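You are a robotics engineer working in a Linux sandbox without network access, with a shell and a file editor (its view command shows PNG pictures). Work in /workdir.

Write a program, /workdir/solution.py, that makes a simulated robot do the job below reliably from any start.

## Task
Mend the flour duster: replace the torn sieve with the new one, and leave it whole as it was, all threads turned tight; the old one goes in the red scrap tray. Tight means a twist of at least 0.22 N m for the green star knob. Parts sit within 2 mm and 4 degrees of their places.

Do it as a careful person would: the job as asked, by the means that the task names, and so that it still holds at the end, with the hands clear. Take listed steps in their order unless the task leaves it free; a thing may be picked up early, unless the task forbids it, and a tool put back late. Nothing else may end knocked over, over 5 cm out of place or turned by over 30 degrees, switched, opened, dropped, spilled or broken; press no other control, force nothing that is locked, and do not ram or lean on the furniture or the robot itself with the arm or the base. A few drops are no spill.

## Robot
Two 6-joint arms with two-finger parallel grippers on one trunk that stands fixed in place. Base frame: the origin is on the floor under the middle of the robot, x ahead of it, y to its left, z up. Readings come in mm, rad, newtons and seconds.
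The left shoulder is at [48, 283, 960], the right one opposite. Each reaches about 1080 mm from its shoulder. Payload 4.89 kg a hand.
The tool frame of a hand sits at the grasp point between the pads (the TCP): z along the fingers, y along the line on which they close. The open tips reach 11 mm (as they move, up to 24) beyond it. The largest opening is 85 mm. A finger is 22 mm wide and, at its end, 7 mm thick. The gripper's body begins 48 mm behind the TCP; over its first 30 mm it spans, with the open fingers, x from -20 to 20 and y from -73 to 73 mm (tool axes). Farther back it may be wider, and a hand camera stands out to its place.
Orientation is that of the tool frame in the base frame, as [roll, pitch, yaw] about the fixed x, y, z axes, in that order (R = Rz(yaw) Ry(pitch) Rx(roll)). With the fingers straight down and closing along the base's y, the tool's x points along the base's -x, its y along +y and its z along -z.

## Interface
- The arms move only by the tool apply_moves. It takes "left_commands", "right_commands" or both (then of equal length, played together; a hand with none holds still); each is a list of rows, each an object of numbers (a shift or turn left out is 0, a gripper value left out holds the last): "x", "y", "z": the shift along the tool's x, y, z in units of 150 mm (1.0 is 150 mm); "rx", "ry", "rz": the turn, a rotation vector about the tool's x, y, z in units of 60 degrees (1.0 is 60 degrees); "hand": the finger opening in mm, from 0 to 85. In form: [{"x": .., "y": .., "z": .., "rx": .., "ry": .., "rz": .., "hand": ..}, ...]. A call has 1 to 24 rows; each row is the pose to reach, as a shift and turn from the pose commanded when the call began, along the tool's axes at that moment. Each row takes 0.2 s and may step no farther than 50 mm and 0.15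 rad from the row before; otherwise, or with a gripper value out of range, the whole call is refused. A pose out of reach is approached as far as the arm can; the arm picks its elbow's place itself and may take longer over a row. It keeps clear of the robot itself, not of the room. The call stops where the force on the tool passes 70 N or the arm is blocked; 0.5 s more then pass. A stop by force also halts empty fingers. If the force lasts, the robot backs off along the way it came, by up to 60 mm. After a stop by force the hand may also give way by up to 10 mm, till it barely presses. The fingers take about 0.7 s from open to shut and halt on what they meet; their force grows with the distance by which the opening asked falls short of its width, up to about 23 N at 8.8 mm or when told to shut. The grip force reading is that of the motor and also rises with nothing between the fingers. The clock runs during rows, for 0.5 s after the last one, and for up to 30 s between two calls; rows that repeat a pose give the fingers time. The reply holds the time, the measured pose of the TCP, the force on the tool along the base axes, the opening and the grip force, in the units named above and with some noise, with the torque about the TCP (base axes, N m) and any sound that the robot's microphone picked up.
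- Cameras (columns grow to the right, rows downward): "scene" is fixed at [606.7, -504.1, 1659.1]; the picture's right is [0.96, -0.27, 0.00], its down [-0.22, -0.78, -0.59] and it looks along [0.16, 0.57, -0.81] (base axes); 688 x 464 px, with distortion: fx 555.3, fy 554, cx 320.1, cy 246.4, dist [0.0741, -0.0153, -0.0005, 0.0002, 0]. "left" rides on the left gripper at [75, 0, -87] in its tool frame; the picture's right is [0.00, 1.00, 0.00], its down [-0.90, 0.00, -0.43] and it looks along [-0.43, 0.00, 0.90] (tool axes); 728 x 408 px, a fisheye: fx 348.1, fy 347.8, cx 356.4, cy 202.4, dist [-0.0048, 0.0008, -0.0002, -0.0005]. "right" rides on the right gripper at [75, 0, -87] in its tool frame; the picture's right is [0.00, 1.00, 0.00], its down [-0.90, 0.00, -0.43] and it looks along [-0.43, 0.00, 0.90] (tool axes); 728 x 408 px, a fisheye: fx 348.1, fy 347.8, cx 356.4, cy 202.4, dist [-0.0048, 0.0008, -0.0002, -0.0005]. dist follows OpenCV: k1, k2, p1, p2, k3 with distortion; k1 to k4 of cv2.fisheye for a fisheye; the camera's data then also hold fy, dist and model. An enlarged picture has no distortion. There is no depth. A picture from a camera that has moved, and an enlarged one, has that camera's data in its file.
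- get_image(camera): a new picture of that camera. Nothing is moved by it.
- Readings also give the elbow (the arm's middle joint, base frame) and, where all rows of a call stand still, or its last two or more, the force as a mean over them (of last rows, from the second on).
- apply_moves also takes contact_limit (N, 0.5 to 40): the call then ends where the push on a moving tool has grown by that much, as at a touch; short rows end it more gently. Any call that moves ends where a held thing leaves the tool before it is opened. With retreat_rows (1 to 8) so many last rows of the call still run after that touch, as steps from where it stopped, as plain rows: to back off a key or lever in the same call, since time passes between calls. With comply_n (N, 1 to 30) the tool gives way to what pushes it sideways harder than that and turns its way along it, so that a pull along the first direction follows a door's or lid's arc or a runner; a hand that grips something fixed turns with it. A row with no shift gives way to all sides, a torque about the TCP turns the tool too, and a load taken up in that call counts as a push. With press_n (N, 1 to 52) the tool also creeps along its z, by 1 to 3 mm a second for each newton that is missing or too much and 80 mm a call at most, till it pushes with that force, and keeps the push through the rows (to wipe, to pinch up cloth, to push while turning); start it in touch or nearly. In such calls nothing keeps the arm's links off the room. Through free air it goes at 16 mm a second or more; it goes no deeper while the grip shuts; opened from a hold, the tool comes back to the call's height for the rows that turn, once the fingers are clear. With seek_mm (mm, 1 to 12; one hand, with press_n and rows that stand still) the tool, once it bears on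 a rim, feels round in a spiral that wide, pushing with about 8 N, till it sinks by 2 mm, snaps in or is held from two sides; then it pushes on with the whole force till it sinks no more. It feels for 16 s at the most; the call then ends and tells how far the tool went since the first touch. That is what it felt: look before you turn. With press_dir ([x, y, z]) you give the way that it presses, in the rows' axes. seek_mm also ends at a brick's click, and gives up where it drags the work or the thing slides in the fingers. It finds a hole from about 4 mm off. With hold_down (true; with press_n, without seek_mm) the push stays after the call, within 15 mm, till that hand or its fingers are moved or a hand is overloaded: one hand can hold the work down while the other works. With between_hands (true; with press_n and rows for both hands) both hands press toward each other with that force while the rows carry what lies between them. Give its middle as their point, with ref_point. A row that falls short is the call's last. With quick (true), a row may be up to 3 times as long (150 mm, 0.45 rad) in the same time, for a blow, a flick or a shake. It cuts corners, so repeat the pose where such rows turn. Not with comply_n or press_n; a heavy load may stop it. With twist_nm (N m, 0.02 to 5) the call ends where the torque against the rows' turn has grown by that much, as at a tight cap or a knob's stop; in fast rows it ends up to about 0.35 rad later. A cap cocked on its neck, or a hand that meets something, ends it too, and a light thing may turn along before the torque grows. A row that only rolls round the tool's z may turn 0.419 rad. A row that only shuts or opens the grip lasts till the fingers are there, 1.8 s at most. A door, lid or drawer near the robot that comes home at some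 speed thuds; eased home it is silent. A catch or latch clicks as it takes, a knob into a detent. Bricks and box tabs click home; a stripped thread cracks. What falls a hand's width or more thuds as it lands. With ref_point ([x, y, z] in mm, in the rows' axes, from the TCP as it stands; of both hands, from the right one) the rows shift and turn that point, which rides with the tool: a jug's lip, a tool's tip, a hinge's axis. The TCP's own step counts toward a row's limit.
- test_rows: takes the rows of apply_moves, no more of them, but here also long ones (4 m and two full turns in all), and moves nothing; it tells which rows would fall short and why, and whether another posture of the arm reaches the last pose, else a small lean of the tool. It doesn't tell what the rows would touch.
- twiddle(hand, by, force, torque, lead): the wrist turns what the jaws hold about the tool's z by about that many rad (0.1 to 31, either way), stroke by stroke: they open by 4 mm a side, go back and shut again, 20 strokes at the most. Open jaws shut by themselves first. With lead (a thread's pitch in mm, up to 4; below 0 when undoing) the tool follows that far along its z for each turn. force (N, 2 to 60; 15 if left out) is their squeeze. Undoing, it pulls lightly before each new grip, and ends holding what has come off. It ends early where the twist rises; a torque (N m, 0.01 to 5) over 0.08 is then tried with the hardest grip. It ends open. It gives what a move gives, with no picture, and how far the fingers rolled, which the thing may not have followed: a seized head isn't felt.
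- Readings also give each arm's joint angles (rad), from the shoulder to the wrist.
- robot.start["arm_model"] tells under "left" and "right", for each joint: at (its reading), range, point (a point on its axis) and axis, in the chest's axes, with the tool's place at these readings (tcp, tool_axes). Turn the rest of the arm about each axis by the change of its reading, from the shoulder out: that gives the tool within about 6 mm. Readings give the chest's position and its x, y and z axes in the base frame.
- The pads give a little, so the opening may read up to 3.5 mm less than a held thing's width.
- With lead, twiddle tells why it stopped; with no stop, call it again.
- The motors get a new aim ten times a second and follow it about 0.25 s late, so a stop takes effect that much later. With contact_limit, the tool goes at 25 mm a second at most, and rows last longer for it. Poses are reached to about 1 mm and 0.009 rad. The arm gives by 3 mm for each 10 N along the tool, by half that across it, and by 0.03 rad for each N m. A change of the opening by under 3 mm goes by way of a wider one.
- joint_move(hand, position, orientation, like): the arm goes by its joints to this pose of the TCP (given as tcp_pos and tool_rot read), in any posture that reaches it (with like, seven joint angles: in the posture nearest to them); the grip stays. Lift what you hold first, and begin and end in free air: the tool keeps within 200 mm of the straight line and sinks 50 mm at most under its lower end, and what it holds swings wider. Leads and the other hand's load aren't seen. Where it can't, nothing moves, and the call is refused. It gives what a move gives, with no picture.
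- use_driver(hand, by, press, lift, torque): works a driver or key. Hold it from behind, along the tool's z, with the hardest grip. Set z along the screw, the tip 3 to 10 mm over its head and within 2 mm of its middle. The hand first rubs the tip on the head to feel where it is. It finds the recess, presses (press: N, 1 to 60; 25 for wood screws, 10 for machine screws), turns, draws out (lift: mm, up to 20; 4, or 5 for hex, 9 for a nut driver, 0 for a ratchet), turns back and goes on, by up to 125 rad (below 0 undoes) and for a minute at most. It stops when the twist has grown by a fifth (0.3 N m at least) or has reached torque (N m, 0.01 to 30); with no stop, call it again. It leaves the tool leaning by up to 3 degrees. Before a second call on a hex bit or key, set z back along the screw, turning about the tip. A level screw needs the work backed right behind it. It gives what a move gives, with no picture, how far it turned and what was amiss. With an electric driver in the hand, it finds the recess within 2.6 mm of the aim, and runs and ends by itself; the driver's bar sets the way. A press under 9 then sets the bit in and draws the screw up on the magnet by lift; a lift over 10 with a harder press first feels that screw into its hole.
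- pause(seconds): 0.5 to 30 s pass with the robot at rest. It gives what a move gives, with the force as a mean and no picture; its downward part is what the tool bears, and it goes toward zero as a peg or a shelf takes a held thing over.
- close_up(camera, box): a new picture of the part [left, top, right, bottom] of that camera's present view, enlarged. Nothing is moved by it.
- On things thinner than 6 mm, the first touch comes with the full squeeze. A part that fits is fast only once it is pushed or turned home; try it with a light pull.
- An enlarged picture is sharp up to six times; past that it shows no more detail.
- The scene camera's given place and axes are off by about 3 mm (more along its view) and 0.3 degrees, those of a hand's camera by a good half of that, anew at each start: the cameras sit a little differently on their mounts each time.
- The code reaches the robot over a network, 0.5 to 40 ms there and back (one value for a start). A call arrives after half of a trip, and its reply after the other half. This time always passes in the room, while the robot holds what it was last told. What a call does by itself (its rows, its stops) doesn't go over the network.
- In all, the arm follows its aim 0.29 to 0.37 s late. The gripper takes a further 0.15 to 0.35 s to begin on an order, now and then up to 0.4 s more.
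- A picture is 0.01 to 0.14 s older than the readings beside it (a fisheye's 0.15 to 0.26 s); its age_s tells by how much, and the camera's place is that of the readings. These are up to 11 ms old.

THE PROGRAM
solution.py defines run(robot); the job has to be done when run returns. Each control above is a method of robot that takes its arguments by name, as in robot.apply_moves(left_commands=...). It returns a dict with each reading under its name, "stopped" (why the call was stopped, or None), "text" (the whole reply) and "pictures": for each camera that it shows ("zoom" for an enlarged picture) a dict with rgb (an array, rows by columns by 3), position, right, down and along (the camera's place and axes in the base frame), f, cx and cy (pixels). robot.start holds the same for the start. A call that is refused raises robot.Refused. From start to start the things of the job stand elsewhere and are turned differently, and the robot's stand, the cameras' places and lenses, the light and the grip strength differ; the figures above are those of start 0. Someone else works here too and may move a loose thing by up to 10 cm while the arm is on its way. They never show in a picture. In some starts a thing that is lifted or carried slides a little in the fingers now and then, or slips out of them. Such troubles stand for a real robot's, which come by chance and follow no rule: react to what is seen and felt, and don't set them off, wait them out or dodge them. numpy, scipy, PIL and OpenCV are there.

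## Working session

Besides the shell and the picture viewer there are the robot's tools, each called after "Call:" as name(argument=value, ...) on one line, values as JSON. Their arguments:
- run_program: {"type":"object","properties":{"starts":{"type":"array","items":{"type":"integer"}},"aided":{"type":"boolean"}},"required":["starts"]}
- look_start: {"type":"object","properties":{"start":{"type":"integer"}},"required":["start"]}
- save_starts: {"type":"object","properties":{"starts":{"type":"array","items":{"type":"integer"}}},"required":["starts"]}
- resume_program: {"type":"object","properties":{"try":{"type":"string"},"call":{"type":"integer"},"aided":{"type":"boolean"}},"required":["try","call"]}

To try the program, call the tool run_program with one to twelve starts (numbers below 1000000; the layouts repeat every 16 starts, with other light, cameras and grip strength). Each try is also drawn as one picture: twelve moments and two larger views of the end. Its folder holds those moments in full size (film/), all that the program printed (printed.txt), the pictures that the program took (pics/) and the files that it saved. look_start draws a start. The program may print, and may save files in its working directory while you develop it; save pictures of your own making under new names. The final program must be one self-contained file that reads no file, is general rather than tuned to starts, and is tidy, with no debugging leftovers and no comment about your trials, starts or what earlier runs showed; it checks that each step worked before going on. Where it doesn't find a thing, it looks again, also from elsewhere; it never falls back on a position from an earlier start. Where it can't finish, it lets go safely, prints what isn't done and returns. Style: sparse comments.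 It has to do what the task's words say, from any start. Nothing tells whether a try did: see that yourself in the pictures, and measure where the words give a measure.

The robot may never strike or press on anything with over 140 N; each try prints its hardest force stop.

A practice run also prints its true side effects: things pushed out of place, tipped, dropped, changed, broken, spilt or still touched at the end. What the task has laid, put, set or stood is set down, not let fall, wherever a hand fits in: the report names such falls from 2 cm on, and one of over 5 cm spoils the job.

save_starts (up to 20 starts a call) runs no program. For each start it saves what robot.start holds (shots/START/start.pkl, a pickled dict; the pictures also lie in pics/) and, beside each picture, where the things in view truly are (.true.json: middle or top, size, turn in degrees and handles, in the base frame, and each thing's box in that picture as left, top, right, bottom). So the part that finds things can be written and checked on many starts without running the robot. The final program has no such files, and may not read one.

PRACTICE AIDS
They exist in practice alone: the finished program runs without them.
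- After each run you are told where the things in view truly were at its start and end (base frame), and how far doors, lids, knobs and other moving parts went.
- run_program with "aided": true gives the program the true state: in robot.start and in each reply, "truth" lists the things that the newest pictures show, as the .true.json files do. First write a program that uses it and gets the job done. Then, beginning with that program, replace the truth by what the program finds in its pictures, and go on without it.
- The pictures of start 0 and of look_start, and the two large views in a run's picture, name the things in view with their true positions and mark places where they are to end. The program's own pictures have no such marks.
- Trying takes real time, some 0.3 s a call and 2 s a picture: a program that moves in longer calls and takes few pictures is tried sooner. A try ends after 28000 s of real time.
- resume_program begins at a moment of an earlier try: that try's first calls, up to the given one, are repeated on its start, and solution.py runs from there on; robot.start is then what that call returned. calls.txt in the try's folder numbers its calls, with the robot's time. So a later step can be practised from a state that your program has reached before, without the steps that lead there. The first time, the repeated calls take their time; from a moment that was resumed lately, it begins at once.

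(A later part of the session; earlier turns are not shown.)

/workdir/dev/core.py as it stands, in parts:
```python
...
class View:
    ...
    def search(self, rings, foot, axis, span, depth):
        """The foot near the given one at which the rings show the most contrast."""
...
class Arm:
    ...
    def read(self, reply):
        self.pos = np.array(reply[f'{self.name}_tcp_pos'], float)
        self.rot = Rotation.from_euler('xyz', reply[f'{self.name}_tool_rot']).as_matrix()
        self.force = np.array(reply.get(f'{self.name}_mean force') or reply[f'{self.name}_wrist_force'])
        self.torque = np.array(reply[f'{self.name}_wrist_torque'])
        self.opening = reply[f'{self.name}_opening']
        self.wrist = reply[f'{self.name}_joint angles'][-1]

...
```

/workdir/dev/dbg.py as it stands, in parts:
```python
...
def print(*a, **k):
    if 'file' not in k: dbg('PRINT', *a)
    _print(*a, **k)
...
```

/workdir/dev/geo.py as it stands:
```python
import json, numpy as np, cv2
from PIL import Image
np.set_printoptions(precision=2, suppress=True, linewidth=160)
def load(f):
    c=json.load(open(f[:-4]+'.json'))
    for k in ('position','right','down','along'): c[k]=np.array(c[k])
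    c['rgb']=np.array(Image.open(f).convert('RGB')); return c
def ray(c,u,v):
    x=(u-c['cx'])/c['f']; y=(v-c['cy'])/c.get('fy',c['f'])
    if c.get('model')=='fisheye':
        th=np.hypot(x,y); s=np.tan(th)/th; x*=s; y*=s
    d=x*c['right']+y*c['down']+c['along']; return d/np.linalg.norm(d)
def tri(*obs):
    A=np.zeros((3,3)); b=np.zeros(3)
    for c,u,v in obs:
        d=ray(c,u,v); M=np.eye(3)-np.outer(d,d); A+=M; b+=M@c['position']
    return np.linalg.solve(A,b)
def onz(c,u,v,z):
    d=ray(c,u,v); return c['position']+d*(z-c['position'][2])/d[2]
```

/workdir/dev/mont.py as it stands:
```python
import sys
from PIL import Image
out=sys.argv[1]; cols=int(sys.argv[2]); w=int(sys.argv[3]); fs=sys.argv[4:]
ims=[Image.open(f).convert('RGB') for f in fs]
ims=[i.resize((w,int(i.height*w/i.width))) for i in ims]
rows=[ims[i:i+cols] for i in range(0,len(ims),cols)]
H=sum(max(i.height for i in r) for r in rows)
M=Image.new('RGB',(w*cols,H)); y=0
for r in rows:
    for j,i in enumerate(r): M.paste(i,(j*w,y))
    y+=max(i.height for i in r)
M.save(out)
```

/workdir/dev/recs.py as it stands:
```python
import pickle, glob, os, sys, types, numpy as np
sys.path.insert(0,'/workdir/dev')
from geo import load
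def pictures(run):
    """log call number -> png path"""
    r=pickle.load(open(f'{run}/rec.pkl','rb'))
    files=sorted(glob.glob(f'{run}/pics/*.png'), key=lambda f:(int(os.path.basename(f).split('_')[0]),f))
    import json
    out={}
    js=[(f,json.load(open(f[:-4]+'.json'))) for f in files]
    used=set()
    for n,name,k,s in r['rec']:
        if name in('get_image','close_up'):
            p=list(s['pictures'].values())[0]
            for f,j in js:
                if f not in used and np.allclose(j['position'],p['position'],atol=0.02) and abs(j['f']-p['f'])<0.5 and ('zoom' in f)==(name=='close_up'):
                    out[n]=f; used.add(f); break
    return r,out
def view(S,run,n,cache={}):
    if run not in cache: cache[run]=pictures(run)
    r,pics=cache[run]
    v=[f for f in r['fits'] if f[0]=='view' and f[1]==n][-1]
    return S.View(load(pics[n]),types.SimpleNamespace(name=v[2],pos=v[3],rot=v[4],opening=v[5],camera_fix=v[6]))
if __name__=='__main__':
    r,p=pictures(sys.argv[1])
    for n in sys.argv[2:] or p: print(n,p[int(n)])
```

Call:
run_program(starts=[17,18,19,22,24,25,27,28,44,20,21,23], aided=true)

```text
start 17: the program ran to its end; ended at 1015 s after 534 calls; force stops 0; side effects: none; picture: runs/031_start17/film.png
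truly, at the start (base frame, mm): flour duster middle [817.0, 107.0, 821.0], turned -119.0 degrees; new sieve middle [705.0, -219.0, 759.0], turned 111.0 degrees; duster cover middle [821.0, 105.0, 863.0], turned -119.0 degrees; green star knob middle [821.0, 105.0, 889.0], turned -119.0 degrees; red scrap tray top [920.0, -190.0, 753.0], turned -90.0 degrees
truly, at the end (base frame, mm): flour duster middle [816.0, 107.0, 821.0], turned -119.0 degrees; new sieve middle [821.0, 105.0, 827.0], turned -103.0 degrees; brush rotor middle [816.0, 112.0, 837.0], turned 122.0 degrees; duster cover middle [853.0, 333.0, 763.0], turned 124.0 degrees; green star knob middle [749.0, 262.0, 766.0], turned 41.0 degrees; torn sieve middle [921.0, -210.0, 763.0], turned -142.0 degrees; red scrap tray top [920.0, -190.0, 753.0], turned -90.0 degrees; yellow parts board middle [841.0, 30.0, 745.0], turned -90.0 degrees; flour duster leaflet middle [1137.0, 163.0, 873.0], turned -95.0 degrees; red scrap tray middle [920.0, -190.0, 762.0], turned -90.0 degrees
DROP cover out 1 -> r 17 z 142 tilt 33
Trouble: injected
DROP rotor out 2 -> r 31 z 104 tilt 39
Trouble: injected
DROP new sieve in 0 -> r 135 z 18 tilt 1
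Trouble: injected
Trouble: the left arm stopped: stopped in row 3 (left hand): the held thing left the tool; the commanded pose is now the measured one
Trouble: the left arm stopped: stopped in row 3 (left hand): the held thing left the tool; the commanded pose is now the measured one
DROP cover in 3 -> r 231 z 13 tilt 180
                               ~~~~~~~~~~~~^^^^^^^^^^^^^^^^^^
  File "solution.py", line 1185, in attempt
    return action(*arguments)
  File "solution.py", line 1171, in put_on
    yaw = self.bring_over(part, foot, under)
  File "solution.py", line 911, in bring_over
    arm.move(*arm.held.pose(self.base + over, yaw))
    ~~~~~~~~^^^^^^^^^^^^^^^^^^^^^^^^^^^^^^^^^^^^^^^
  File "solution.py", line 1302, in _move
    if t['tilt'] > 120 and part is not KNOB: raise RuntimeError('upside down')
                                             ^^^^^^^^^^^^^^^^^^^^^^^^^^^^^^^^^
RuntimeError: upside down

start 18: the program ran to its end; ended at 1573 s after 676 calls; force stops 0; side effects: none; picture: runs/031_start18/film.png
truly, at the start (base frame, mm): flour duster middle [772.0, 149.0, 821.0], turned -59.0 degrees; new sieve middle [672.0, -56.0, 759.0], turned -120.0 degrees; duster cover middle [776.0, 152.0, 863.0], turned -59.0 degrees; green star knob middle [776.0, 152.0, 889.0], turned -59.0 degrees; red scrap tray top [878.0, -131.0, 753.0], turned -90.0 degrees; yellow parts board middle [797.0, 89.0, 745.0], turned -90.0 degrees
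truly, at the end (base frame, mm): flour duster middle [772.0, 149.0, 821.0], turned -59.0 degrees; new sieve middle [672.0, -56.0, 759.0], turned -120.0 degrees; brush rotor middle [751.0, -160.0, 765.0], turned -66.0 degrees; duster cover middle [846.0, 358.0, 763.0], turned -155.0 degrees; green star knob middle [716.0, 312.0, 763.0], turned 85.0 degrees; torn sieve middle [781.0, 137.0, 863.0], turned -25.0 degrees; red scrap tray top [878.0, -131.0, 753.0], turned -90.0 degrees
DROP cover out 1 -> r 15 z 137 tilt 55
Trouble: injected
DROP rotor out 2 -> r 33 z 107 tilt 35
Trouble: injected
Trouble: the rotor is caught
DROP torn sieve out 1 -> r 15 z 113 tilt 85
Trouble: injected
Trouble: the torn sieve is not to be seen
Trouble: the torn sieve is not to be seen
Trouble: the torn sieve is not to be seen
Trouble: the torn sieve is not to be seen
Trouble: the torn sieve is not to be seen
Trouble: the torn sieve is not to be seen
Trouble: the torn sieve is not to be seen
Trouble: the torn sieve is not to be seen
Not done: put the torn sieve in the tray; put the new sieve in; put the rotor back; put the cover back; screw the knob on; tighten the knob; check that the torn sieve lies in the tray

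start 19: the program ran to its end; ended at 1160 s after 496 calls; force stops 0; side effects: fd torn was dropped, not set down; picture: runs/031_start19/film.png
truly, at the start (base frame, mm): flour duster middle [839.0, 115.0, 821.0], turned -47.0 degrees; new sieve middle [769.0, -178.0, 759.0], turned -77.0 degrees; duster cover middle [843.0, 118.0, 863.0], turned -47.0 degrees; green star knob middle [843.0, 118.0, 889.0], turned -47.0 degrees; red scrap tray top [925.0, -125.0, 753.0], turned -90.0 degrees
truly, at the end (base frame, mm): flour duster middle [839.0, 115.0, 821.0], turned -47.0 degrees; new sieve middle [769.0, -178.0, 759.0], turned -77.0 degrees; brush rotor middle [779.0, 372.0, 765.0], turned -47.0 degrees; duster cover middle [912.0, 318.0, 763.0], turned -47.0 degrees; green star knob middle [784.0, 279.0, 763.0], turned 95.0 degrees; torn sieve middle [849.0, 106.0, 861.0], turned 24.0 degrees; red scrap tray top [925.0, -125.0, 753.0], turned -90.0 degrees
DROP torn sieve out 1 -> r 14 z 111 tilt 90
Trouble: injected
Trouble: the torn sieve is not to be seen
Trouble: the torn sieve is not to be seen
Trouble: the torn sieve is not to be seen
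Trouble: the torn sieve is not to be seen
Trouble: the torn sieve is not to be seen
Trouble: the torn sieve is not to be seen
Trouble: the torn sieve is not to be seen
Trouble: the torn sieve is not to be seen
Not done: put the torn sieve in the tray; put the new sieve in; put the rotor back; put the cover back; screw the knob on; tighten the knob; check that the torn sieve lies in the tray

start 22: the program ran to its end; ended at 1484 s after 661 calls; force stops 0; side effects: fd torn was dropped, not set down; picture: runs/031_start22/film.png
truly, at the start (base frame, mm): flour duster middle [785.0, 261.0, 821.0], turned -81.0 degrees; new sieve middle [696.0, 72.0, 759.0], turned 103.0 degrees; duster cover middle [791.0, 262.0, 863.0], turned -81.0 degrees; green star knob middle [791.0, 262.0, 889.0], turned -81.0 degrees; red scrap tray top [868.0, 64.0, 753.0], turned -91.0 degrees; yellow parts board middle [791.0, 285.0, 745.0], turned -91.0 degrees
truly, at the end (base frame, mm): flour duster middle [783.0, 265.0, 821.0], turned -79.0 degrees; new sieve middle [694.0, 76.0, 759.0], turned 103.0 degrees; brush rotor middle [721.0, 517.0, 765.0], turned -76.0 degrees; duster cover middle [859.0, 467.0, 763.0], turned -80.0 degrees; green star knob middle [728.0, 426.0, 763.0], turned 74.0 degrees; torn sieve middle [841.0, 151.0, 784.0], turned -60.0 degrees; red scrap tray top [866.0, 68.0, 753.0], turned -91.0 degrees
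Trouble: the rotor does not come off the post
DROP rotor out 0 -> r 11 z 87 tilt 0
Trouble: injected
DROP torn sieve out 2 -> r 127 z 34 tilt 0
Trouble: injected
Trouble: the torn sieve is not where it was
Trouble: the torn sieve is not where it was
Trouble: the torn sieve is not where it was
Trouble: the torn sieve is not where it was
Trouble: the torn sieve is not where it was
Trouble: the torn sieve is not where it was
Trouble: the torn sieve is not where it was
Trouble: the torn sieve is not where it was
Not done: put the torn sieve in the tray; put the new sieve in; put the rotor back; put the cover back; screw the knob on; tighten the knob; check that the torn sieve lies in the tray

start 24: the program ran to its end; ended at 604 s after 355 calls; force stops 0; side effects: none; picture: runs/031_start24/film.png
truly, at the start (base frame, mm): flour duster middle [732.0, 216.0, 821.0], turned -73.0 degrees; new sieve middle [689.0, -79.0, 759.0], turned -39.0 degrees; duster cover middle [737.0, 217.0, 863.0], turned -73.0 degrees; green star knob middle [737.0, 217.0, 889.0], turned -73.0 degrees; red scrap tray top [875.0, -25.0, 753.0], turned -90.0 degrees
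truly, at the end (base frame, mm): flour duster middle [732.0, 216.0, 821.0], turned -73.0 degrees; new sieve middle [738.0, 217.0, 827.0], turned -134.0 degrees; brush rotor middle [720.0, 380.0, 765.0], turned 114.0 degrees; duster cover middle [807.0, 417.0, 763.0], turned -74.0 degrees; green star knob middle [671.0, 380.0, 763.0], turned 71.0 degrees; torn sieve middle [879.0, -47.0, 763.0], turned -31.0 degrees; red scrap tray top [875.0, -26.0, 753.0], turned -90.0 degrees; yellow parts board middle [795.0, 195.0, 745.0], turned -90.0 degrees; red scrap tray middle [875.0, -26.0, 762.0], turned -90.0 degrees; flour duster leaflet middle [1109.0, 122.0, 873.0], turned -95.0 degrees
DROP torn sieve out 1 -> r 115 z 34 tilt 30
Trouble: injected
Trouble: the torn sieve is not where it was
DROP new sieve in 1 -> r 124 z 14 tilt 5
Trouble: injected
DROP rotor in 2 -> r 165 z 15 tilt 180
                               ~~~~~~~~~~~~^^^^^^^^^^^^^^^^^^
  File "solution.py", line 1185, in attempt
    return action(*arguments)
  File "solution.py", line 1171, in put_on
    yaw = self.bring_over(part, foot, under)
  File "solution.py", line 911, in bring_over
    arm.move(*arm.held.pose(self.base + over, yaw))
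    ~~~~~~~~^^^^^^^^^^^^^^^^^^^^^^^^^^^^^^^^^^^^^^^
  File "solution.py", line 1302, in _move
    if t['tilt'] > 120 and part is not KNOB: raise RuntimeError('upside down')
                                             ^^^^^^^^^^^^^^^^^^^^^^^^^^^^^^^^^
RuntimeError: upside down

start 25: the program ran to its end; ended at 1681 s after 956 calls; force stops 0; side effects: none; picture: runs/031_start25/film.png
truly, at the start (base frame, mm): flour duster middle [826.0, 305.0, 821.0], turned -94.0 degrees; new sieve middle [670.0, 146.0, 759.0], turned -88.0 degrees; duster cover middle [831.0, 305.0, 863.0], turned -94.0 degrees; green star knob middle [831.0, 305.0, 889.0], turned -94.0 degrees; red scrap tray top [875.0, 25.0, 753.0], turned -90.0 degrees; yellow parts board middle [795.0, 245.0, 745.0], turned -90.0 degrees
truly, at the end (base frame, mm): flour duster middle [826.0, 305.0, 821.0], turned -94.0 degrees; duster cover middle [831.0, 305.0, 863.0], turned 106.0 degrees; green star knob middle [831.0, 305.0, 889.0], turned 112.0 degrees; torn sieve middle [877.0, 43.0, 763.0], turned -95.0 degrees; red scrap tray top [875.0, 25.0, 753.0], turned -90.0 degrees
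DROP knob out 0 -> r 181 z 13 tilt 180
Trouble: injected
Trouble: the left arm stopped: stopped in row 12 (left hand): the held thing left the tool; the commanded pose is now the measured one
Trouble: the fingers missed the knob
Trouble: the left arm stopped: stopped in row 12 (left hand): the held thing left the tool; the commanded pose is now the measured one
DROP cover out 1 -> r 45 z 123 tilt 33
Trouble: injected
DROP rotor out 1 -> r 20 z 98 tilt 36
Trouble: injected
DROP new sieve in 1 -> r 91 z 53 tilt 65
Trouble: injected
Trouble: the left arm stopped: stopped in row 6 (left hand): the held thing left the tool; the commanded pose is now the measured one
DROP cover in 3 -> r 44 z 123 tilt 33
Trouble: injected
DROP knob in 3 -> r 43 z 121 tilt 0
Trouble: injected
The duster is mended.

start 27: the program ran to its end; ended at 1015 s after 543 calls; force stops 0; side effects: none; picture: runs/031_start27/film.png
truly, at the start (base frame, mm): flour duster middle [767.0, 272.0, 821.0], turned -80.0 degrees; new sieve middle [667.0, -73.0, 759.0], turned 57.0 degrees; duster cover middle [772.0, 273.0, 863.0], turned -80.0 degrees; green star knob middle [772.0, 273.0, 889.0], turned -80.0 degrees; red scrap tray top [881.0, -47.0, 753.0], turned -90.0 degrees
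truly, at the end (base frame, mm): flour duster middle [767.0, 273.0, 821.0], turned -80.0 degrees; new sieve middle [772.0, 274.0, 827.0], turned 121.0 degrees; brush rotor middle [780.0, 280.0, 837.0], turned 39.0 degrees; duster cover middle [787.0, 102.0, 763.0], turned 115.0 degrees; green star knob middle [714.0, 434.0, 763.0], turned 75.0 degrees; torn sieve middle [883.0, -34.0, 763.0], turned -98.0 degrees; red scrap tray top [885.0, -52.0, 753.0], turned -89.0 degrees; yellow parts board middle [801.0, 173.0, 745.0], turned -90.0 degrees; flour duster leaflet middle [1097.0, 271.0, 873.0], turned -94.0 degrees; red scrap tray middle [885.0, -52.0, 762.0], turned -89.0 degrees
DROP cover out 0 -> r 1 z 113 tilt 0
Trouble: injected
DROP rotor out 0 -> r 10 z 87 tilt 0
Trouble: injected
DROP new sieve in 1 -> r 91 z 52 tilt 63
Trouble: injected
Trouble: the new sieve is not on its seat
DROP rotor in 0 -> r 125 z 15 tilt 0
Trouble: injected
DROP cover in 2 -> r 172 z 13 tilt 180
                               ~~~~~~~~~~~~^^^^^^^^^^^^^^^^^^
  File "solution.py", line 1185, in attempt
    return action(*arguments)
  File "solution.py", line 1171, in put_on
    yaw = self.bring_over(part, foot, under)
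  File "solution.py", line 911, in bring_over
    arm.move(*arm.held.pose(self.base + over, yaw))
    ~~~~~~~~^^^^^^^^^^^^^^^^^^^^^^^^^^^^^^^^^^^^^^^
  File "solution.py", line 1302, in _move
    if t['tilt'] > 120 and part is not KNOB: raise RuntimeError('upside down')
                                             ^^^^^^^^^^^^^^^^^^^^^^^^^^^^^^^^^
RuntimeError: upside down

start 28: the program ran to its end; ended at 591 s after 322 calls; force stops 0; side effects: none; picture: runs/031_start28/film.png
truly, at the start (base frame, mm): flour duster middle [896.0, 314.0, 821.0], turned -110.0 degrees; new sieve middle [783.0, 24.0, 759.0], turned -168.0 degrees; duster cover middle [901.0, 312.0, 863.0], turned -110.0 degrees; green star knob middle [901.0, 312.0, 889.0], turned -110.0 degrees; red scrap tray top [973.0, 16.0, 753.0], turned -90.0 degrees
truly, at the end (base frame, mm): flour duster middle [897.0, 314.0, 821.0], turned -110.0 degrees; new sieve middle [917.0, 494.0, 759.0], turned 159.0 degrees; brush rotor middle [772.0, 516.0, 765.0], turned -107.0 degrees; duster cover middle [785.0, 175.0, 763.0], turned 151.0 degrees; green star knob middle [842.0, 473.0, 763.0], turned 50.0 degrees; torn sieve middle [975.0, 33.0, 763.0], turned -128.0 degrees; red scrap tray top [973.0, 16.0, 753.0], turned -90.0 degrees; yellow parts board middle [891.0, 235.0, 745.0], turned -90.0 degrees; flour duster leaflet middle [1217.0, 229.0, 873.0], turned -94.0 degrees; red scrap tray middle [973.0, 16.0, 762.0], turned -90.0 degrees
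DROP cover out 2 -> r 44 z 122 tilt 33
Trouble: injected
DROP rotor out 0 -> r 10 z 86 tilt 0
Trouble: injected
DROP new sieve in 2 -> r 182 z 8 tilt 180
                               ~~~~~~~~~~~~^^^^^^^^^^^^^^^^^^
  File "solution.py", line 1185, in attempt
    return action(*arguments)
  File "solution.py", line 1171, in put_on
    yaw = self.bring_over(part, foot, under)
  File "solution.py", line 911, in bring_over
    arm.move(*arm.held.pose(self.base + over, yaw))
    ~~~~~~~~^^^^^^^^^^^^^^^^^^^^^^^^^^^^^^^^^^^^^^^
  File "solution.py", line 1302, in _move
    if t['tilt'] > 120 and part is not KNOB: raise RuntimeError('upside down')
                                             ^^^^^^^^^^^^^^^^^^^^^^^^^^^^^^^^^
RuntimeError: upside down

start 44: the program ran to its end; ended at 758 s after 530 calls; force stops 0; side effects: fd knob on the floor; picture: runs/031_start44/film.png
truly, at the start (base frame, mm): flour duster middle [896.0, 314.0, 821.0], turned -110.0 degrees; new sieve middle [783.0, 24.0, 759.0], turned -168.0 degrees; duster cover middle [901.0, 312.0, 863.0], turned -110.0 degrees; green star knob middle [901.0, 312.0, 889.0], turned -110.0 degrees; red scrap tray top [973.0, 16.0, 753.0], turned -90.0 degrees
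truly, at the end (base frame, mm): flour duster middle [896.0, 314.0, 821.0], turned -110.0 degrees; duster cover middle [901.0, 311.0, 863.0], turned -128.0 degrees; green star knob middle [283.0, 11.0, 16.0], turned 17.0 degrees; torn sieve middle [976.0, 32.0, 763.0], turned -125.0 degrees; red scrap tray top [973.0, 16.0, 753.0], turned -90.0 degrees
DROP cover out 1 -> r 44 z 123 tilt 33
Trouble: injected
DROP new sieve in 0 -> r 131 z 9 tilt 0
Trouble: injected
DROP cover in 0 -> r 137 z 14 tilt 2
Trouble: injected
Trouble: no green knob in view
Trouble: no green knob in view
Trouble: no green knob in view
Trouble: no green knob in view
Trouble: no green knob in view
Trouble: no green knob in view
Trouble: no green knob in view
Trouble: no green knob in view
Trouble: no green knob in view
Not done: screw the knob on; tighten the knob; check that the torn sieve lies in the tray

start 20: the program ran to its end; ended at 1348 s after 556 calls; force stops 0; side effects: none; picture: runs/031_start20/film.png
truly, at the start (base frame, mm): flour duster middle [739.0, 117.0, 821.0], turned -66.0 degrees; new sieve middle [669.0, -175.0, 759.0], turned 158.0 degrees; duster cover middle [744.0, 120.0, 863.0], turned -66.0 degrees; green star knob middle [744.0, 120.0, 889.0], turned -66.0 degrees; red scrap tray top [866.0, -155.0, 753.0], turned -90.0 degrees
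truly, at the end (base frame, mm): flour duster middle [739.0, 117.0, 821.0], turned -66.0 degrees; new sieve middle [669.0, -175.0, 759.0], turned 158.0 degrees; brush rotor middle [784.0, 125.0, 861.0], turned -30.0 degrees; duster cover middle [814.0, 329.0, 763.0], turned -142.0 degrees; green star knob middle [684.0, 279.0, 763.0], turned 75.0 degrees; torn sieve middle [744.0, 119.0, 827.0], turned -66.0 degrees; red scrap tray top [866.0, -155.0, 753.0], turned -90.0 degrees
DROP cover out 2 -> r 45 z 123 tilt 33
Trouble: injected
DROP rotor out 1 -> r 40 z 111 tilt 85
Trouble: injected
Trouble: the rotor is not to be seen
Trouble: the rotor is not to be seen
Trouble: the rotor is not to be seen
Trouble: the rotor is not to be seen
Trouble: the rotor is not to be seen
Trouble: the rotor is not to be seen
Trouble: the rotor is not to be seen
Trouble: the rotor is not to be seen
Not done: take the rotor out; put the torn sieve in the tray; put the new sieve in; put the rotor back; put the cover back; screw the knob on; tighten the knob; check that the torn sieve lies in the tray

start 21: the program ran to its end; ended at 220 s after 133 calls; force stops 0; side effects: none; picture: runs/031_start21/film.png
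truly, at the start (base frame, mm): flour duster middle [841.0, 251.0, 821.0], turned -137.0 degrees; new sieve middle [766.0, 22.0, 759.0], turned -110.0 degrees; duster cover middle [845.0, 247.0, 863.0], turned -137.0 degrees; green star knob middle [845.0, 247.0, 889.0], turned -137.0 degrees; red scrap tray top [920.0, -56.0, 753.0], turned -91.0 degrees
truly, at the end (base frame, mm): flour duster middle [841.0, 251.0, 821.0], turned -137.0 degrees; new sieve middle [766.0, 22.0, 759.0], turned -110.0 degrees; brush rotor middle [747.0, 313.0, 765.0], turned -101.0 degrees; duster cover middle [909.0, 446.0, 763.0], turned -135.0 degrees; green star knob middle [784.0, 406.0, 763.0], turned 15.0 degrees; torn sieve middle [845.0, 247.0, 827.0], turned -137.0 degrees; red scrap tray top [920.0, -56.0, 753.0], turned -91.0 degrees; yellow parts board middle [843.0, 165.0, 745.0], turned -91.0 degrees
DROP rotor out 2 -> r 118 z 15 tilt 180
      ~~~~~~~~~~~~^^^^^^^^^^^^^^^^^^
  File "solution.py", line 1185, in attempt
    return action(*arguments)
  File "solution.py", line 1126, in take_off
    self.set_down(self.left, spot)
    ~~~~~~~~~~~~~^^^^^^^^^^^^^^^^^
  File "solution.py", line 840, in set_down
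    arm.move(self.gate(arm, pos, height, rot), rot)
    ~~~~~~~~^^^^^^^^^^^^^^^^^^^^^^^^^^^^^^^^^^^^^^^
  File "solution.py", line 1302, in _move
    if t['tilt'] > 120 and part is not KNOB: raise RuntimeError('upside down')
                                             ^^^^^^^^^^^^^^^^^^^^^^^^^^^^^^^^^
RuntimeError: upside down

start 23: the program ran to its end; ended at 763 s after 465 calls; force stops 0; side effects: none; picture: runs/031_start23/film.png
truly, at the start (base frame, mm): flour duster middle [726.0, 154.0, 821.0], turned -94.0 degrees; new sieve middle [684.0, -187.0, 759.0], turned 0.0 degrees; duster cover middle [731.0, 153.0, 863.0], turned -94.0 degrees; green star knob middle [731.0, 153.0, 889.0], turned -94.0 degrees; red scrap tray top [877.0, -154.0, 753.0], turned -90.0 degrees
truly, at the end (base frame, mm): flour duster middle [726.0, 154.0, 821.0], turned -94.0 degrees; new sieve middle [731.0, 153.0, 827.0], turned -90.0 degrees; brush rotor middle [724.0, 159.0, 837.0], turned 145.0 degrees; duster cover middle [775.0, 326.0, 763.0], turned -51.0 degrees; green star knob middle [671.0, 321.0, 763.0], turned 58.0 degrees; torn sieve middle [878.0, -169.0, 763.0], turned -66.0 degrees; red scrap tray top [877.0, -154.0, 753.0], turned -90.0 degrees; yellow parts board middle [799.0, 67.0, 745.0], turned -90.0 degrees; flour duster leaflet middle [1100.0, 160.0, 873.0], turned -90.0 degrees; red scrap tray middle [877.0, -154.0, 762.0], turned -90.0 degrees
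DROP torn sieve out 0 -> r 18 z 143 tilt 35
Trouble: injected
DROP new sieve in 0 -> r 122 z 14 tilt 5
Trouble: injected
DROP rotor in 3 -> r 144 z 15 tilt 0
Trouble: injected
Trouble: the rotor is not where it was
DROP cover in 2 -> r 178 z 13 tilt 180
                               ~~~~~~~~~~~~^^^^^^^^^^^^^^^^^^
  File "solution.py", line 1185, in attempt
    return action(*arguments)
  File "solution.py", line 1171, in put_on
    yaw = self.bring_over(part, foot, under)
  File "solution.py", line 911, in bring_over
    arm.move(*arm.held.pose(self.base + over, yaw))
    ~~~~~~~~^^^^^^^^^^^^^^^^^^^^^^^^^^^^^^^^^^^^^^^
  File "solution.py", line 1302, in _move
    if t['tilt'] > 120 and part is not KNOB: raise RuntimeError('upside down')
                                             ^^^^^^^^^^^^^^^^^^^^^^^^^^^^^^^^^
RuntimeError: upside down
```

```bash
cd /workdir; cat > /tmp/slips.py <<'E'
import re,sys,glob,pickle,numpy as np
np.set_printoptions(precision=0,suppress=True,linewidth=200)
for run in sorted(glob.glob('runs/0[1-9][0-9]_start*')):
    try: L=open(run+'/log.txt').read().split('\n'); rec={n:(name,k,r) for n,name,k,r in pickle.load(open(run+'/rec.pkl','rb'))['rec']}
    except Exception: continue
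    m=re.search(r'calibrated \[(.*?)\]','\n'.join(L))
    if not m: continue
    base=np.array(m.group(1).split()[:3],float)
    drops=[int(x) for x in re.findall(r'\[(\d+) \d+\] PRINT DROP','\n'.join(L))]
    for i,l in enumerate(L):
        m=re.match(r'\[(\d+) (\d+)\].*(thud|>>.*held thing left)',l)
        if not m: continue
        n=int(m.group(1))
        if any(0<=d-n<8 for d in drops): continue
        if any(re.match(r'\[(%d|%d|%d) .*thud'%(n-1,n-2,n-3),x) for x in L[max(0,i-8):i]): continue
        name,k,r=rec[n]
        j=n-1
        while 'left_tcp_pos' not in rec[j][2]: j-=1
        side='right' if 'right_commands' in k else 'left'
        # time since grasp
        g=[re.match(r'\[(\d+) (\d+)\] (grasp|turn up|pull) ?(\w*)',x) for x in L[:i]]; g=[x for x in g if x][-1]
        t=[x for x in L[i:i+12] if 'truth' in x][:1]
        t=t[0].split('truth')[1] if t else ''
        c=re.search(r'\[(.*?)\]',t); c=np.array(c.group(1).split(','),float)-base if c else None
        print(run[5:],n,g.group(3),g.group(4),'dt',int(m.group(2))-int(g.group(2)),'dn',n-int(g.group(1)),'from',np.array(rec[j][2][side+'_tcp_pos'])-base,'to',np.array(r[side+'_tcp_pos'])-base,'rows',len(k.get(side+'_commands',[])),'->',c,'tilt',t.split()[-3:-2])
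E
python /tmp/slips.py
```

```text
020_start27 275 grasp cover dt 4 dn 4 from [ 70. 179.  61.] to [ 67. 174. 201.] rows 6 -> [ 69. 178.  12.] tilt ['0']
024_start42 270 grasp cover dt 4 dn 4 from [ 65. 200.  62.] to [ 59. 176. 202.] rows 6 -> [ 60. 188.  13.] tilt ['0']
028_start44 308 grasp knob dt 8 dn 8 from [  1. 150. 194.] to [  1.  12. 196.] rows 6 -> [ 91. 140.  13.] tilt ['180']
028_start55 297 grasp knob dt 6 dn 5 from [-60. 161. 196.] to [ -1. 150. 196.] rows 4 -> [-37. 220.  13.] tilt ['180']
029_start2 98 grasp cover dt 8 dn 3 from [ -8. 223. 204.] to [ -1.  43. 204.] rows 6 -> [  2. 151.  17.] tilt ['5']
030_start22 519 turn up cover dt 14 dn 4 from [ 61. 175. 257.] to [ 62. 175. 203.] rows 3 -> [ 75. 175.  14.] tilt ['1']
030_start22 668 turn up knob dt 8 dn 2 from [-73. 178. 145.] to [-73. 179. 178.] rows 15 -> [-74. 169.  13.] tilt ['180']
030_start25 139 turn up knob dt 11 dn 4 from [-65. 174. 219.] to [-65. 174. 194.] rows 1 -> [-128.  170.   16.] tilt ['20']
030_start25 175 turn up knob dt 18 dn 6 from [-36. 170. 192.] to [-36. 170.  77.] rows 5 -> [-100.  182.   17.] tilt ['48']
030_start25 703 grasp cover dt 3 dn 4 from [ 26. 219.  63.] to [ 26. 216.  79.] rows 6 -> [ 27. 220.  43.] tilt ['0']
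031_start17 332 grasp new dt 3 dn 4 from [  6. 135.  69.] to [  6. 135.  77.] rows 6 -> [  5. 136.  18.] tilt ['1']
031_start17 389 grasp new dt 3 dn 4 from [  7. 135.  70.] to [  8. 135.  76.] rows 6 -> [  5. 136.  48.] tilt ['1']
031_start25 123 turn up knob dt 13 dn 4 from [-29. 180. 219.] to [-109.  147.  217.] rows 12 -> [-77. 159.  13.] tilt ['180']
031_start25 217 turn up knob dt 13 dn 4 from [-48. 212. 218.] to [-109.  151.  217.] rows 12 -> [-40. 164.  13.] tilt ['180']
031_start25 676 grasp cover dt 5 dn 4 from [-18. 222.  63.] to [-15. 184. 200.] rows 6 -> [-17. 212.  13.] tilt ['0']
```

```bash
cd /workdir; grep -n "DONE put the cover" runs/031_start44/log.txt; awk '/DONE put the cover back/{f=1} f' runs/031_start44/log.txt | grep -v " mat " | head -50 | cut -c1-200
```

```text
257:[424 646] DONE put the cover back
[424 646] DONE put the cover back
[427 649] find knob [1152.63   89.58  750.47] 0.000
[430 653] sight knob [ 0.06 -0.05  0.  ] 1.000
[430 653] inspect knob [-2.84 -3.18  0.  ] 0.139
[436 659] PRINT Trouble: no green knob in view
[441 664] sight knob [0.36 0.1  0.  ] 0.986
[441 664] inspect knob [-3.09 -3.6   0.  ] 0.194
[447 670] PRINT Trouble: no green knob in view
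[453 676] sight knob [-0.34 -0.17  0.  ] 0.986
[453 676] inspect knob [-3.42 -3.59  0.  ] 0.153
[459 682] PRINT Trouble: no green knob in view
[464 687] sight knob [ 0.11 -0.04  0.  ] 1.000
[464 687] inspect knob [-3.31 -3.27  0.  ] 0.167
[470 694] PRINT Trouble: no green knob in view
[475 699] sight knob [-0.    0.09  0.  ] 1.000
[475 699] inspect knob [-2.64 -3.18  0.  ] 0.181
[482 706] PRINT Trouble: no green knob in view
[487 711] sight knob [ 0.23 -0.09  0.  ] 0.986
[487 711] inspect knob [-3.07 -3.44  0.  ] 0.153
[494 718] PRINT Trouble: no green knob in view
[499 723] sight knob [-0.19  0.14  0.  ] 1.000
[499 723] inspect knob [-1.71 -1.22  0.  ] 0.139
[505 729] PRINT Trouble: no green knob in view
[510 735] sight knob [-0.09 -0.01  0.  ] 0.986
[510 735] inspect knob [-2.02 -2.83  0.  ] 0.167
[516 742] PRINT Trouble: no green knob in view
[521 748] sight knob [ 0.28 -0.16  0.  ] 1.000
[521 748] inspect knob [-2.9  -3.18  0.  ] 0.167
[527 754] PRINT Trouble: no green knob in view
[530 758] PRINT Not done: screw the knob on; tighten the knob; check that the torn sieve lies in the tray
[530 758] real time 1327.358
```

```bash
cd /workdir; grep -n "truth green\|DROP\|DONE\|>>" runs/031_start44/log.txt | sed -n '20,60p' | cut -c1-170; grep calibrated runs/031_start44/log.txt
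```

```text
45:[83 154]       truth green star knob [842.0, 472.0, 764.0] 47.000 1 [750.0, 777.0]
47:[84 155]       truth green star knob [841.0, 471.0, 763.0] 47.000 0 [750.0, 777.0]
48:[85 156] DONE unscrew the knob
57:[103 179] PRINT DROP cover out 1 -> r 44 z 123 tilt 33
85:[170 332] DONE take the cover off
103:[194 367] DONE take the rotor out
124:[224 409] DONE put the torn sieve in the tray
135:[247 438]       truth green star knob [853.0, 466.0, 766.0] 53.000 46 [737.0, 795.0]
136:[252 441] PRINT DROP new sieve in 0 -> r 131 z 9 tilt 0
172:[299 502] DONE put the new sieve in
201:[343 552] DONE put the rotor back
213:[367 580]       truth green star knob [740.0, 407.0, 771.0] -123.000 90 [745.0, 798.0]
214:[368 581]    >> pause ['heard: thud, thud']
215:[368 581]       truth green star knob [419.0, 325.0, 29.0] -52.000 53 [1.0, 57.0]
216:[369 582]       truth green star knob [282.0, 12.0, 17.0] 20.000 47 [-12.0, 45.0]
217:[370 583]       truth green star knob [283.0, 11.0, 16.0] 17.000 46 [-13.0, 45.0]
218:[372 583] PRINT DROP cover in 0 -> r 137 z 14 tilt 2
257:[424 646] DONE put the cover back
[22 32] calibrated [900.69 311.98 750.47  -0.07   0.45   0.95  -4.58  -0.23  -0.2 ] 0.088
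```

```bash
cd /workdir; show(){ echo "=== $1"; grep -v " mat " runs/031_start$1/log.txt | awk -F'[][ ]' -v a=$2 -v b=$3 -v t="$4" '$2>=a && $2<=b && ($0 !~ /truth/ || $0 ~ t)' | cut -c1-190; }; grep calibrated runs/031_start22/log.txt; show 22 105 150 "rotor" | head -50; grep -n DROP runs/031_start22/log.txt;  show 22 215 340 "torn|tray" | head -60
```

```text
[26 35] calibrated [790.23 262.45 750.12   0.87  -0.03  -0.12  -0.08   0.87  -1.29] 0.087
=== 22
[106 186] set down cover [860.1  462.51 750.12] True -0.099 [-0.2  0.5 -0.6]
[108 188] DONE take the cover off
[113 194]       truth brush rotor [792.0, 252.0, 837.0] -81.000 0 [821.0, 852.0]
[113 194] find rotor [590.15  56.59 750.12] 0.197
[116 198] sight rotor [-0.26 -0.17  0.  ] 0.880
[116 198] inspect rotor [0.09 0.03 0.  ] 0.694
[116 198] rotor angle 40.000
[121 205]       truth brush rotor [792.0, 253.0, 837.0] -80.000 0 [821.0, 853.0]
[121 205] grasp rotor 21.800 [-0.08  0.13 -0.01]
[122 207]       truth brush rotor [793.0, 253.0, 837.0] -75.000 0 [821.0, 852.0]
[122 207] lift stop [790.3 261.9 881.7] [-0.6  0.6 -1.5]
[128 212]       truth brush rotor [792.0, 255.0, 837.0] -74.000 0 [821.0, 852.0]
[128 212] lift stop [788.4 264.5 883.2] [-2.5  2.3  1.5]
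[130 214]       truth brush rotor [793.0, 254.0, 837.0] -74.000 0 [821.0, 852.0]
[131 214]       truth brush rotor [794.0, 253.0, 837.0] -74.000 0 [821.0, 852.0]
[133 216]       truth brush rotor [794.0, 252.0, 837.0] -74.000 0 [821.0, 852.0]
[134 217]       truth brush rotor [794.0, 250.0, 837.0] -74.000 0 [821.0, 852.0]
[134 217] lift stop [792.6 258.5 884.1] [-1.7 -1.6  0.5]
[136 219]       truth brush rotor [791.0, 255.0, 837.0] -74.000 0 [821.0, 852.0]
[138 220]       truth brush rotor [791.0, 256.0, 837.0] -74.000 0 [821.0, 852.0]
[139 221]       truth brush rotor [791.0, 257.0, 837.0] -74.000 0 [821.0, 852.0]
[139 221] PRINT Trouble: the rotor does not come off the post
[145 228] find rotor [591.9  504.42 750.12] 0.201
143:[198 360] PRINT DROP rotor out 0 -> r 11 z 87 tilt 0
177:[285 537] PRINT DROP torn sieve out 2 -> r 127 z 34 tilt 0
=== 22
[221 389] hub pose [ 1.44 -2.53 98.63] [-0.14  0.32  0.94] -457.198 [0.   0.   0.3  0.32 0.33 0.47 0.51]
[239 443] hub pose [ 1.08 -0.96 95.83] [-0.13  0.02  0.99] -520.012 [0.   0.   0.6  0.6  0.62 0.66 0.68]
[242 478] find rotor [593.38 738.33 750.12] 0.267
[245 482] sight rotor [-0.23  0.31  0.  ] 0.880
[245 482] inspect rotor [ 0.13 -0.29  0.  ] 0.750
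[249 489] grasp rotor 21.200 [ 0.1  -0.09  0.15]
[254 498] gauge rotor [-0.04  0.36  0.  ] 0.898
[258 504] set down rotor [717.38 526.33 750.12] True -0.499 [-0.2 -0.4  1.9]
[260 506] DONE take the rotor out
[264 511] tray [866.15  69.65] [186. 142.]
[264 511] find torn sieve [815.15 426.65 750.12] 0.215
[267 515] sight torn sieve [ 0.12 -0.05  0.  ] 0.884
[267 515] inspect torn sieve [-0.06 -0.    0.  ] 0.861
[267 515] scrap left 0.000 [866.15  87.65 753.12]
[270 518] sight torn sieve [ 0.29 -0.25  0.  ] 0.859
[277 526] grasp torn sieve 21.500 [-0.07 -0.28 -0.04]
[278 531]       truth torn sieve [787.0, 267.0, 929.0] -79.000 0 [920.0, 938.0]
[279 532]       truth torn sieve [841.0, 151.0, 784.0] -60.000 0 [775.0, 793.0]
[285 537] PRINT DROP torn sieve out 2 -> r 127 z 34 tilt 0
[285 537] PRINT Trouble: injected
[290 542] find torn sieve [851.26 152.6  750.12] 0.698
[293 545] tray [866.26  66.6 ] [184. 138.]
[293 545] find torn sieve [851.26 152.6  750.12] 0.695
[296 549] sight torn sieve [ 0.14 -0.17  0.  ] 0.847
[296 549] inspect torn sieve [-1.31 -0.48  0.  ] 0.278
[296 549] scrap left 0.000 [866.26  84.6  753.12]
[300 556] hover torn sieve [838.62 154.83 750.12] [-12.64   2.23   0.  ] 0.267
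[300 556] PRINT Trouble: the torn sieve is not where it was
[306 565] find torn sieve [853.41 134.43 750.12] 0.614
[322 587] hub pose [  53.31 -114.93   34.96] [0.08 0.04 1.  ] -705.618 [0.   0.   0.8  0.87 0.88 0.88 0.94]
```

```bash
cd /workdir; python - <<'E'
import pickle,numpy as np
np.set_printoptions(precision=2,suppress=True,linewidth=220)
rec=pickle.load(open('runs/031_start22/rec.pkl','rb'))['rec']
for n,name,k,r in rec:
    if 113<=n<=150 and 'left_tcp_pos' in r:
        tr={t['name']:(t.get('centre'),t.get('yaw'),t.get('tilt')) for t in r.get('truth') or [] if t['name'] in('brush rotor','flour duster','torn sieve')}
        print(n,name,{a:b for a,b in k.items() if 'comm' not in a},len(k.get('left_commands',[])),r['t'],r['left_tcp_pos'],r['left_tool_rot'],r['left_wrist_force'],r['left_wrist_torque'],r['left_opening'],(r['stopped'] or '')[:140],tr.get('flour duster'),tr.get('brush rotor'))
E
grep -c "lift stop" runs/0[23]*/log.txt | grep -v ":0"
```

```text
114 apply_moves {} 6 196.6 [790.5, 262.9, 949.8] [3.14, -0.002, -3.138] [-0.1, -0.6, 0.6] [0.01, 0.0, -0.04] 70.0  ([785.0, 261.0, 821.0], -81.0, 0) ([792.0, 252.0, 837.0], -81.0, 0)
115 pause {'seconds': 0.5} 0 197.6 [790.3, 263.0, 949.8] [3.14, 0.0, -3.136] [-1.0, -0.6, 0.2] [-0.02, -0.01, 0.02] 70.0  ([785.0, 261.0, 821.0], -81.0, 0) ([792.0, 252.0, 837.0], -81.0, 0)
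117 apply_moves {} 1 199.2 [790.3, 263.0, 949.8] [3.14, 0.0, -3.136] [0.6, 0.4, 0.0] [-0.01, -0.04, 0.01] 42.0  ([785.0, 261.0, 821.0], -81.0, 0) ([792.0, 252.0, 837.0], -81.0, 0)
118 apply_moves {} 3 200.4 [788.8, 262.0, 888.3] [3.14, -0.002, -3.136] [0.3, -0.8, 0.3] [0.01, -0.01, 0.02] 42.0  ([785.0, 261.0, 821.0], -81.0, 0) ([792.0, 252.0, 837.0], -81.0, 0)
119 apply_moves {} 1 201.3 [790.4, 262.8, 889.2] [3.14, 0.0, 3.136] [-0.1, -0.4, -0.7] [-0.03, 0.02, -0.03] 42.0  ([785.0, 261.0, 821.0], -81.0, 0) ([792.0, 252.0, 837.0], -81.0, 0)
120 apply_moves {'contact_limit': 4} 6 203.1 [790.0, 262.6, 867.1] [3.14, -0.002, 3.136] [0.0, 0.0, 0.0] [0.0, -0.04, -0.01] 42.0  ([785.0, 261.0, 821.0], -81.0, 0) ([792.0, 252.0, 837.0], -81.0, 0)
121 apply_moves {} 1 205.1 [790.0, 262.6, 867.3] [3.14, 0.0, 3.136] [-0.1, -0.6, 0.7] [0.01, -0.01, -0.01] 21.8  ([785.0, 261.0, 821.0], -81.0, 0) ([792.0, 253.0, 837.0], -80.0, 0)
122 apply_moves {'contact_limit': 12} 20 206.7 [790.3, 261.9, 881.7] [-3.141, 0.0, 3.136] [-0.6, 0.6, -1.5] [-0.02, -0.05, -0.03] 9.5 stopped in row 5 (left hand): the force on the tool changed by as much as was asked; the commanded pose now lies on the row's line, as far a ([785.0, 261.0, 821.0], -81.0, 0) ([793.0, 253.0, 837.0], -75.0, 0)
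123 apply_moves {} 1 207.5 [790.3, 261.9, 881.7] [-3.141, 0.0, 3.136] [2.4, -3.0, -0.2] [0.02, -0.05, -0.02] 9.5  ([785.0, 261.0, 821.0], -81.0, 0) ([793.0, 253.0, 837.0], -75.0, 0)
124 apply_moves {} 1 208.3 [790.2, 262.0, 881.6] [-3.138, 0.005, 3.14] [4.0, -6.6, -1.3] [-0.05, -0.07, -0.09] 10.2  ([785.0, 261.0, 821.0], -81.0, 0) ([793.0, 253.0, 837.0], -75.0, 0)
125 apply_moves {} 1 209.2 [790.2, 262.0, 881.6] [-3.138, 0.005, 3.142] [4.4, -6.0, -1.5] [-0.08, -0.02, -0.06] 10.2  ([785.0, 261.0, 821.0], -81.0, 0) ([793.0, 253.0, 837.0], -75.0, 0)
126 apply_moves {} 1 210.0 [790.1, 262.0, 881.6] [-3.14, 0.007, 3.14] [5.1, -9.9, -2.0] [-0.25, -0.18, 0.01] 10.2  ([785.0, 261.0, 821.0], -81.0, 0) ([793.0, 253.0, 837.0], -75.0, 0)
127 apply_moves {} 1 210.8 [790.2, 262.0, 881.7] [-3.141, 0.002, -3.14] [9.6, -13.0, -2.5] [-0.24, -0.13, -0.05] 10.2  ([785.0, 261.0, 821.0], -81.0, 0) ([793.0, 253.0, 837.0], -75.0, 0)
128 apply_moves {'contact_limit': 12} 17 211.9 [788.4, 264.5, 883.2] [3.138, -0.005, -3.138] [-2.5, 2.3, 1.5] [-0.05, 0.1, -0.05] 10.2 stopped in row 3 (left hand): the force on the tool changed by as much as was asked; the commanded pose now lies on the row's line, as far a ([784.0, 264.0, 821.0], -80.0, 0) ([792.0, 255.0, 837.0], -74.0, 0)
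129 apply_moves {} 1 212.8 [788.5, 264.4, 883.2] [3.136, -0.011, -3.137] [-9.2, 7.5, 2.3] [0.01, 0.14, -0.03] 10.2  ([784.0, 264.0, 821.0], -80.0, 0) ([792.0, 255.0, 837.0], -74.0, 0)
130 apply_moves {} 1 213.6 [790.5, 263.1, 882.9] [3.133, -0.005, 3.142] [-9.2, 12.0, 0.8] [0.27, 0.22, 0.03] 10.2  ([785.0, 262.0, 821.0], -80.0, 0) ([793.0, 254.0, 837.0], -74.0, 0)
131 apply_moves {} 1 214.4 [791.3, 262.6, 882.8] [3.137, 0.0, 3.141] [-8.3, 13.6, 0.5] [0.22, 0.21, -0.07] 10.2  ([786.0, 262.0, 821.0], -80.0, 0) ([794.0, 253.0, 837.0], -74.0, 0)
132 apply_moves {} 1 215.2 [791.3, 262.7, 882.9] [-3.14, 0.001, -3.14] [-9.3, 14.9, 0.7] [0.36, 0.21, -0.06] 10.2  ([786.0, 262.0, 821.0], -80.0, 0) ([794.0, 253.0, 837.0], -74.0, 0)
133 apply_moves {} 1 216.1 [792.4, 261.0, 882.7] [-3.138, 0.003, -3.141] [-6.9, 14.2, -0.7] [0.31, 0.18, -0.08] 10.2  ([786.0, 260.0, 821.0], -80.0, 0) ([794.0, 252.0, 837.0], -74.0, 0)
134 apply_moves {'contact_limit': 12} 17 217.2 [792.6, 258.5, 884.1] [-3.138, 0.0, 3.14] [-1.7, -1.6, 0.5] [0.09, 0.05, -0.13] 9.8 stopped in row 3 (left hand): the force on the tool changed by as much as was asked; the commanded pose now lies on the row's line, as far a ([786.0, 258.0, 821.0], -79.0, 0) ([794.0, 250.0, 837.0], -74.0, 0)
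135 apply_moves {} 1 218.1 [792.3, 258.7, 884.1] [-3.129, 0.011, 3.138] [9.1, -14.1, -0.3] [-0.14, -0.18, -0.08] 9.8  ([786.0, 258.0, 821.0], -79.0, 0) ([794.0, 250.0, 837.0], -74.0, 0)
136 apply_moves {} 1 218.9 [789.0, 264.1, 884.1] [-3.14, -0.002, -3.14] [7.7, -13.6, -1.1] [-0.21, -0.14, -0.08] 9.8  ([783.0, 263.0, 821.0], -79.0, 0) ([791.0, 255.0, 837.0], -74.0, 0)
137 apply_moves {} 1 219.7 [788.8, 264.2, 884.1] [-3.138, 0.0, 3.14] [7.3, -15.8, -0.1] [-0.27, -0.18, -0.03] 9.8  ([783.0, 263.0, 821.0], -79.0, 0) ([791.0, 255.0, 837.0], -74.0, 0)
138 apply_moves {} 1 220.5 [788.2, 266.1, 884.0] [-3.138, -0.002, 3.138] [5.0, -15.8, 2.7] [-0.45, -0.11, -0.02] 9.8  ([783.0, 265.0, 821.0], -79.0, 0) ([791.0, 256.0, 837.0], -74.0, 0)
139 apply_moves {} 1 221.4 [788.1, 266.1, 884.0] [3.141, 0.002, 3.142] [3.7, -14.5, -0.7] [-0.34, -0.08, -0.09] 9.8  ([783.0, 265.0, 821.0], -79.0, 0) ([791.0, 257.0, 837.0], -74.0, 0)
140 pause {'seconds': 0.5} 0 222.4 [788.1, 266.2, 884.0] [3.141, 0.002, 3.142] [4.0, -13.9, 1.4] [-0.35, -0.08, -0.09] 9.8  ([783.0, 265.0, 821.0], -79.0, 0) ([791.0, 257.0, 837.0], -74.0, 0)
141 apply_moves {} 1 224.0 [788.1, 266.0, 884.0] [3.141, 0.002, 3.142] [-0.5, 0.0, -0.2] [-0.01, -0.02, 0.01] 40.5  ([783.0, 265.0, 821.0], -79.0, 0) ([791.0, 257.0, 837.0], -74.0, 0)
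142 apply_moves {} 3 225.3 [788.4, 271.1, 941.9] [3.131, -0.005, -3.133] [0.4, -0.6, 0.2] [0.04, 0.02, -0.01] 40.5  ([783.0, 265.0, 821.0], -79.0, 0) ([791.0, 257.0, 837.0], -74.0, 0)
143 apply_moves {} 8 227.5 [700.7, 74.6, 1127.3] [3.126, 0.197, -3.136] [-0.3, -0.2, -1.5] [0.01, -0.03, -0.01] 84.9  ([783.0, 265.0, 821.0], -79.0, 0) ([791.0, 257.0, 837.0], -74.0, 0)
144 pause {'seconds': 0.5} 0 228.5 [700.8, 74.6, 1127.4] [3.126, 0.197, -3.136] [-0.5, -0.4, -0.1] [-0.01, -0.02, 0.01] 84.9  ([783.0, 265.0, 821.0], -79.0, 0) ([791.0, 257.0, 837.0], -74.0, 0)
146 apply_moves {} 1 230.2 [700.9, 74.6, 1127.4] [3.061, 0.178, 2.801] [-0.1, -0.3, -0.3] [0.0, 0.02, 0.01] 84.9  ([783.0, 265.0, 821.0], -79.0, 0) ([791.0, 257.0, 837.0], -74.0, 0)
147 apply_moves {} 17 234.2 [816.8, 288.8, 961.4] [-3.126, -0.005, 0.637] [-1.1, -0.3, -0.1] [-0.02, 0.0, 0.0] 84.9  ([783.0, 265.0, 821.0], -79.0, 0) ([791.0, 257.0, 837.0], -74.0, 0)
148 pause {'seconds': 0.5} 0 235.2 [816.6, 288.6, 961.5] [-3.126, -0.007, 0.639] [-0.1, 0.4, -0.5] [0.02, -0.01, -0.05] 84.9  ([783.0, 265.0, 821.0], -79.0, 0) ([791.0, 257.0, 837.0], -74.0, 0)
150 apply_moves {} 10 237.9 [781.5, 301.9, 961.7] [-3.136, -0.014, 1.787] [0.4, -0.3, -0.4] [-0.04, 0.01, -0.02] 84.9  ([783.0, 265.0, 821.0], -79.0, 0) ([791.0, 257.0, 837.0], -74.0, 0)
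runs/031_start22/log.txt:3
```

```bash
cd /workdir; python - <<'E'
import sys,subprocess; sys.path.insert(0,'dev')
import recs
r,p=recs.pictures('runs/031_start22')
z=[k for k in sorted(p) if 110<k<200]
print(z)
subprocess.run(['python','dev/mont.py','/tmp/m1.png','2','700']+[p[k] for k in z if 'zoom' in p[k]][:1]+[p[k] for k in z if 'zoom' in p[k]][-1:])
E
sed -n '/^\[139 /,/^\[198 /p' runs/031_start22/log.txt | grep -v " mat " | cut -c1-160
```

```text
[113, 116, 145, 149, 152, 155, 159, 162, 166, 169, 172, 176, 179, 182, 185, 197, 198]
[139 221]       truth brush rotor [791.0, 257.0, 837.0] -74.000 0 [821.0, 852.0]
[139 221] PRINT Trouble: the rotor does not come off the post
[145 228] find rotor [591.9  504.42 750.12] 0.201
[162 250] hub pose [-2.36  4.26 96.68] [ 0.02 -0.05  1.  ] -468.620 [0.   0.   0.36 0.44 0.46 0.51 0.58]
[179 303] hub pose [-1.18  4.4  96.96] [-0.11 -0.06  0.99] -521.859 [0.   0.   0.53 0.53 0.58 0.65 0.68]
[182 338] find rotor [591.9  510.42 750.12] 0.194
[185 342] sight rotor [-2.52  3.91  0.  ] 0.833
[185 342] inspect rotor [ 0.4  -0.05  0.  ] 0.736
[191 350]       truth brush rotor [791.0, 257.0, 837.0] -74.000 0 [821.0, 853.0]
[191 350] grasp rotor 21.000 [-0.08  0.1  -0.15]
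[192 355]       truth brush rotor [791.0, 256.0, 935.0] -74.000 0 [920.0, 951.0]
[193 357]    >> apply_moves ['heard: thud']
[193 357]       truth brush rotor [790.0, 256.0, 837.0] -76.000 0 [821.0, 852.0]
[198 360] PRINT DROP rotor out 0 -> r 11 z 87 tilt 0
```

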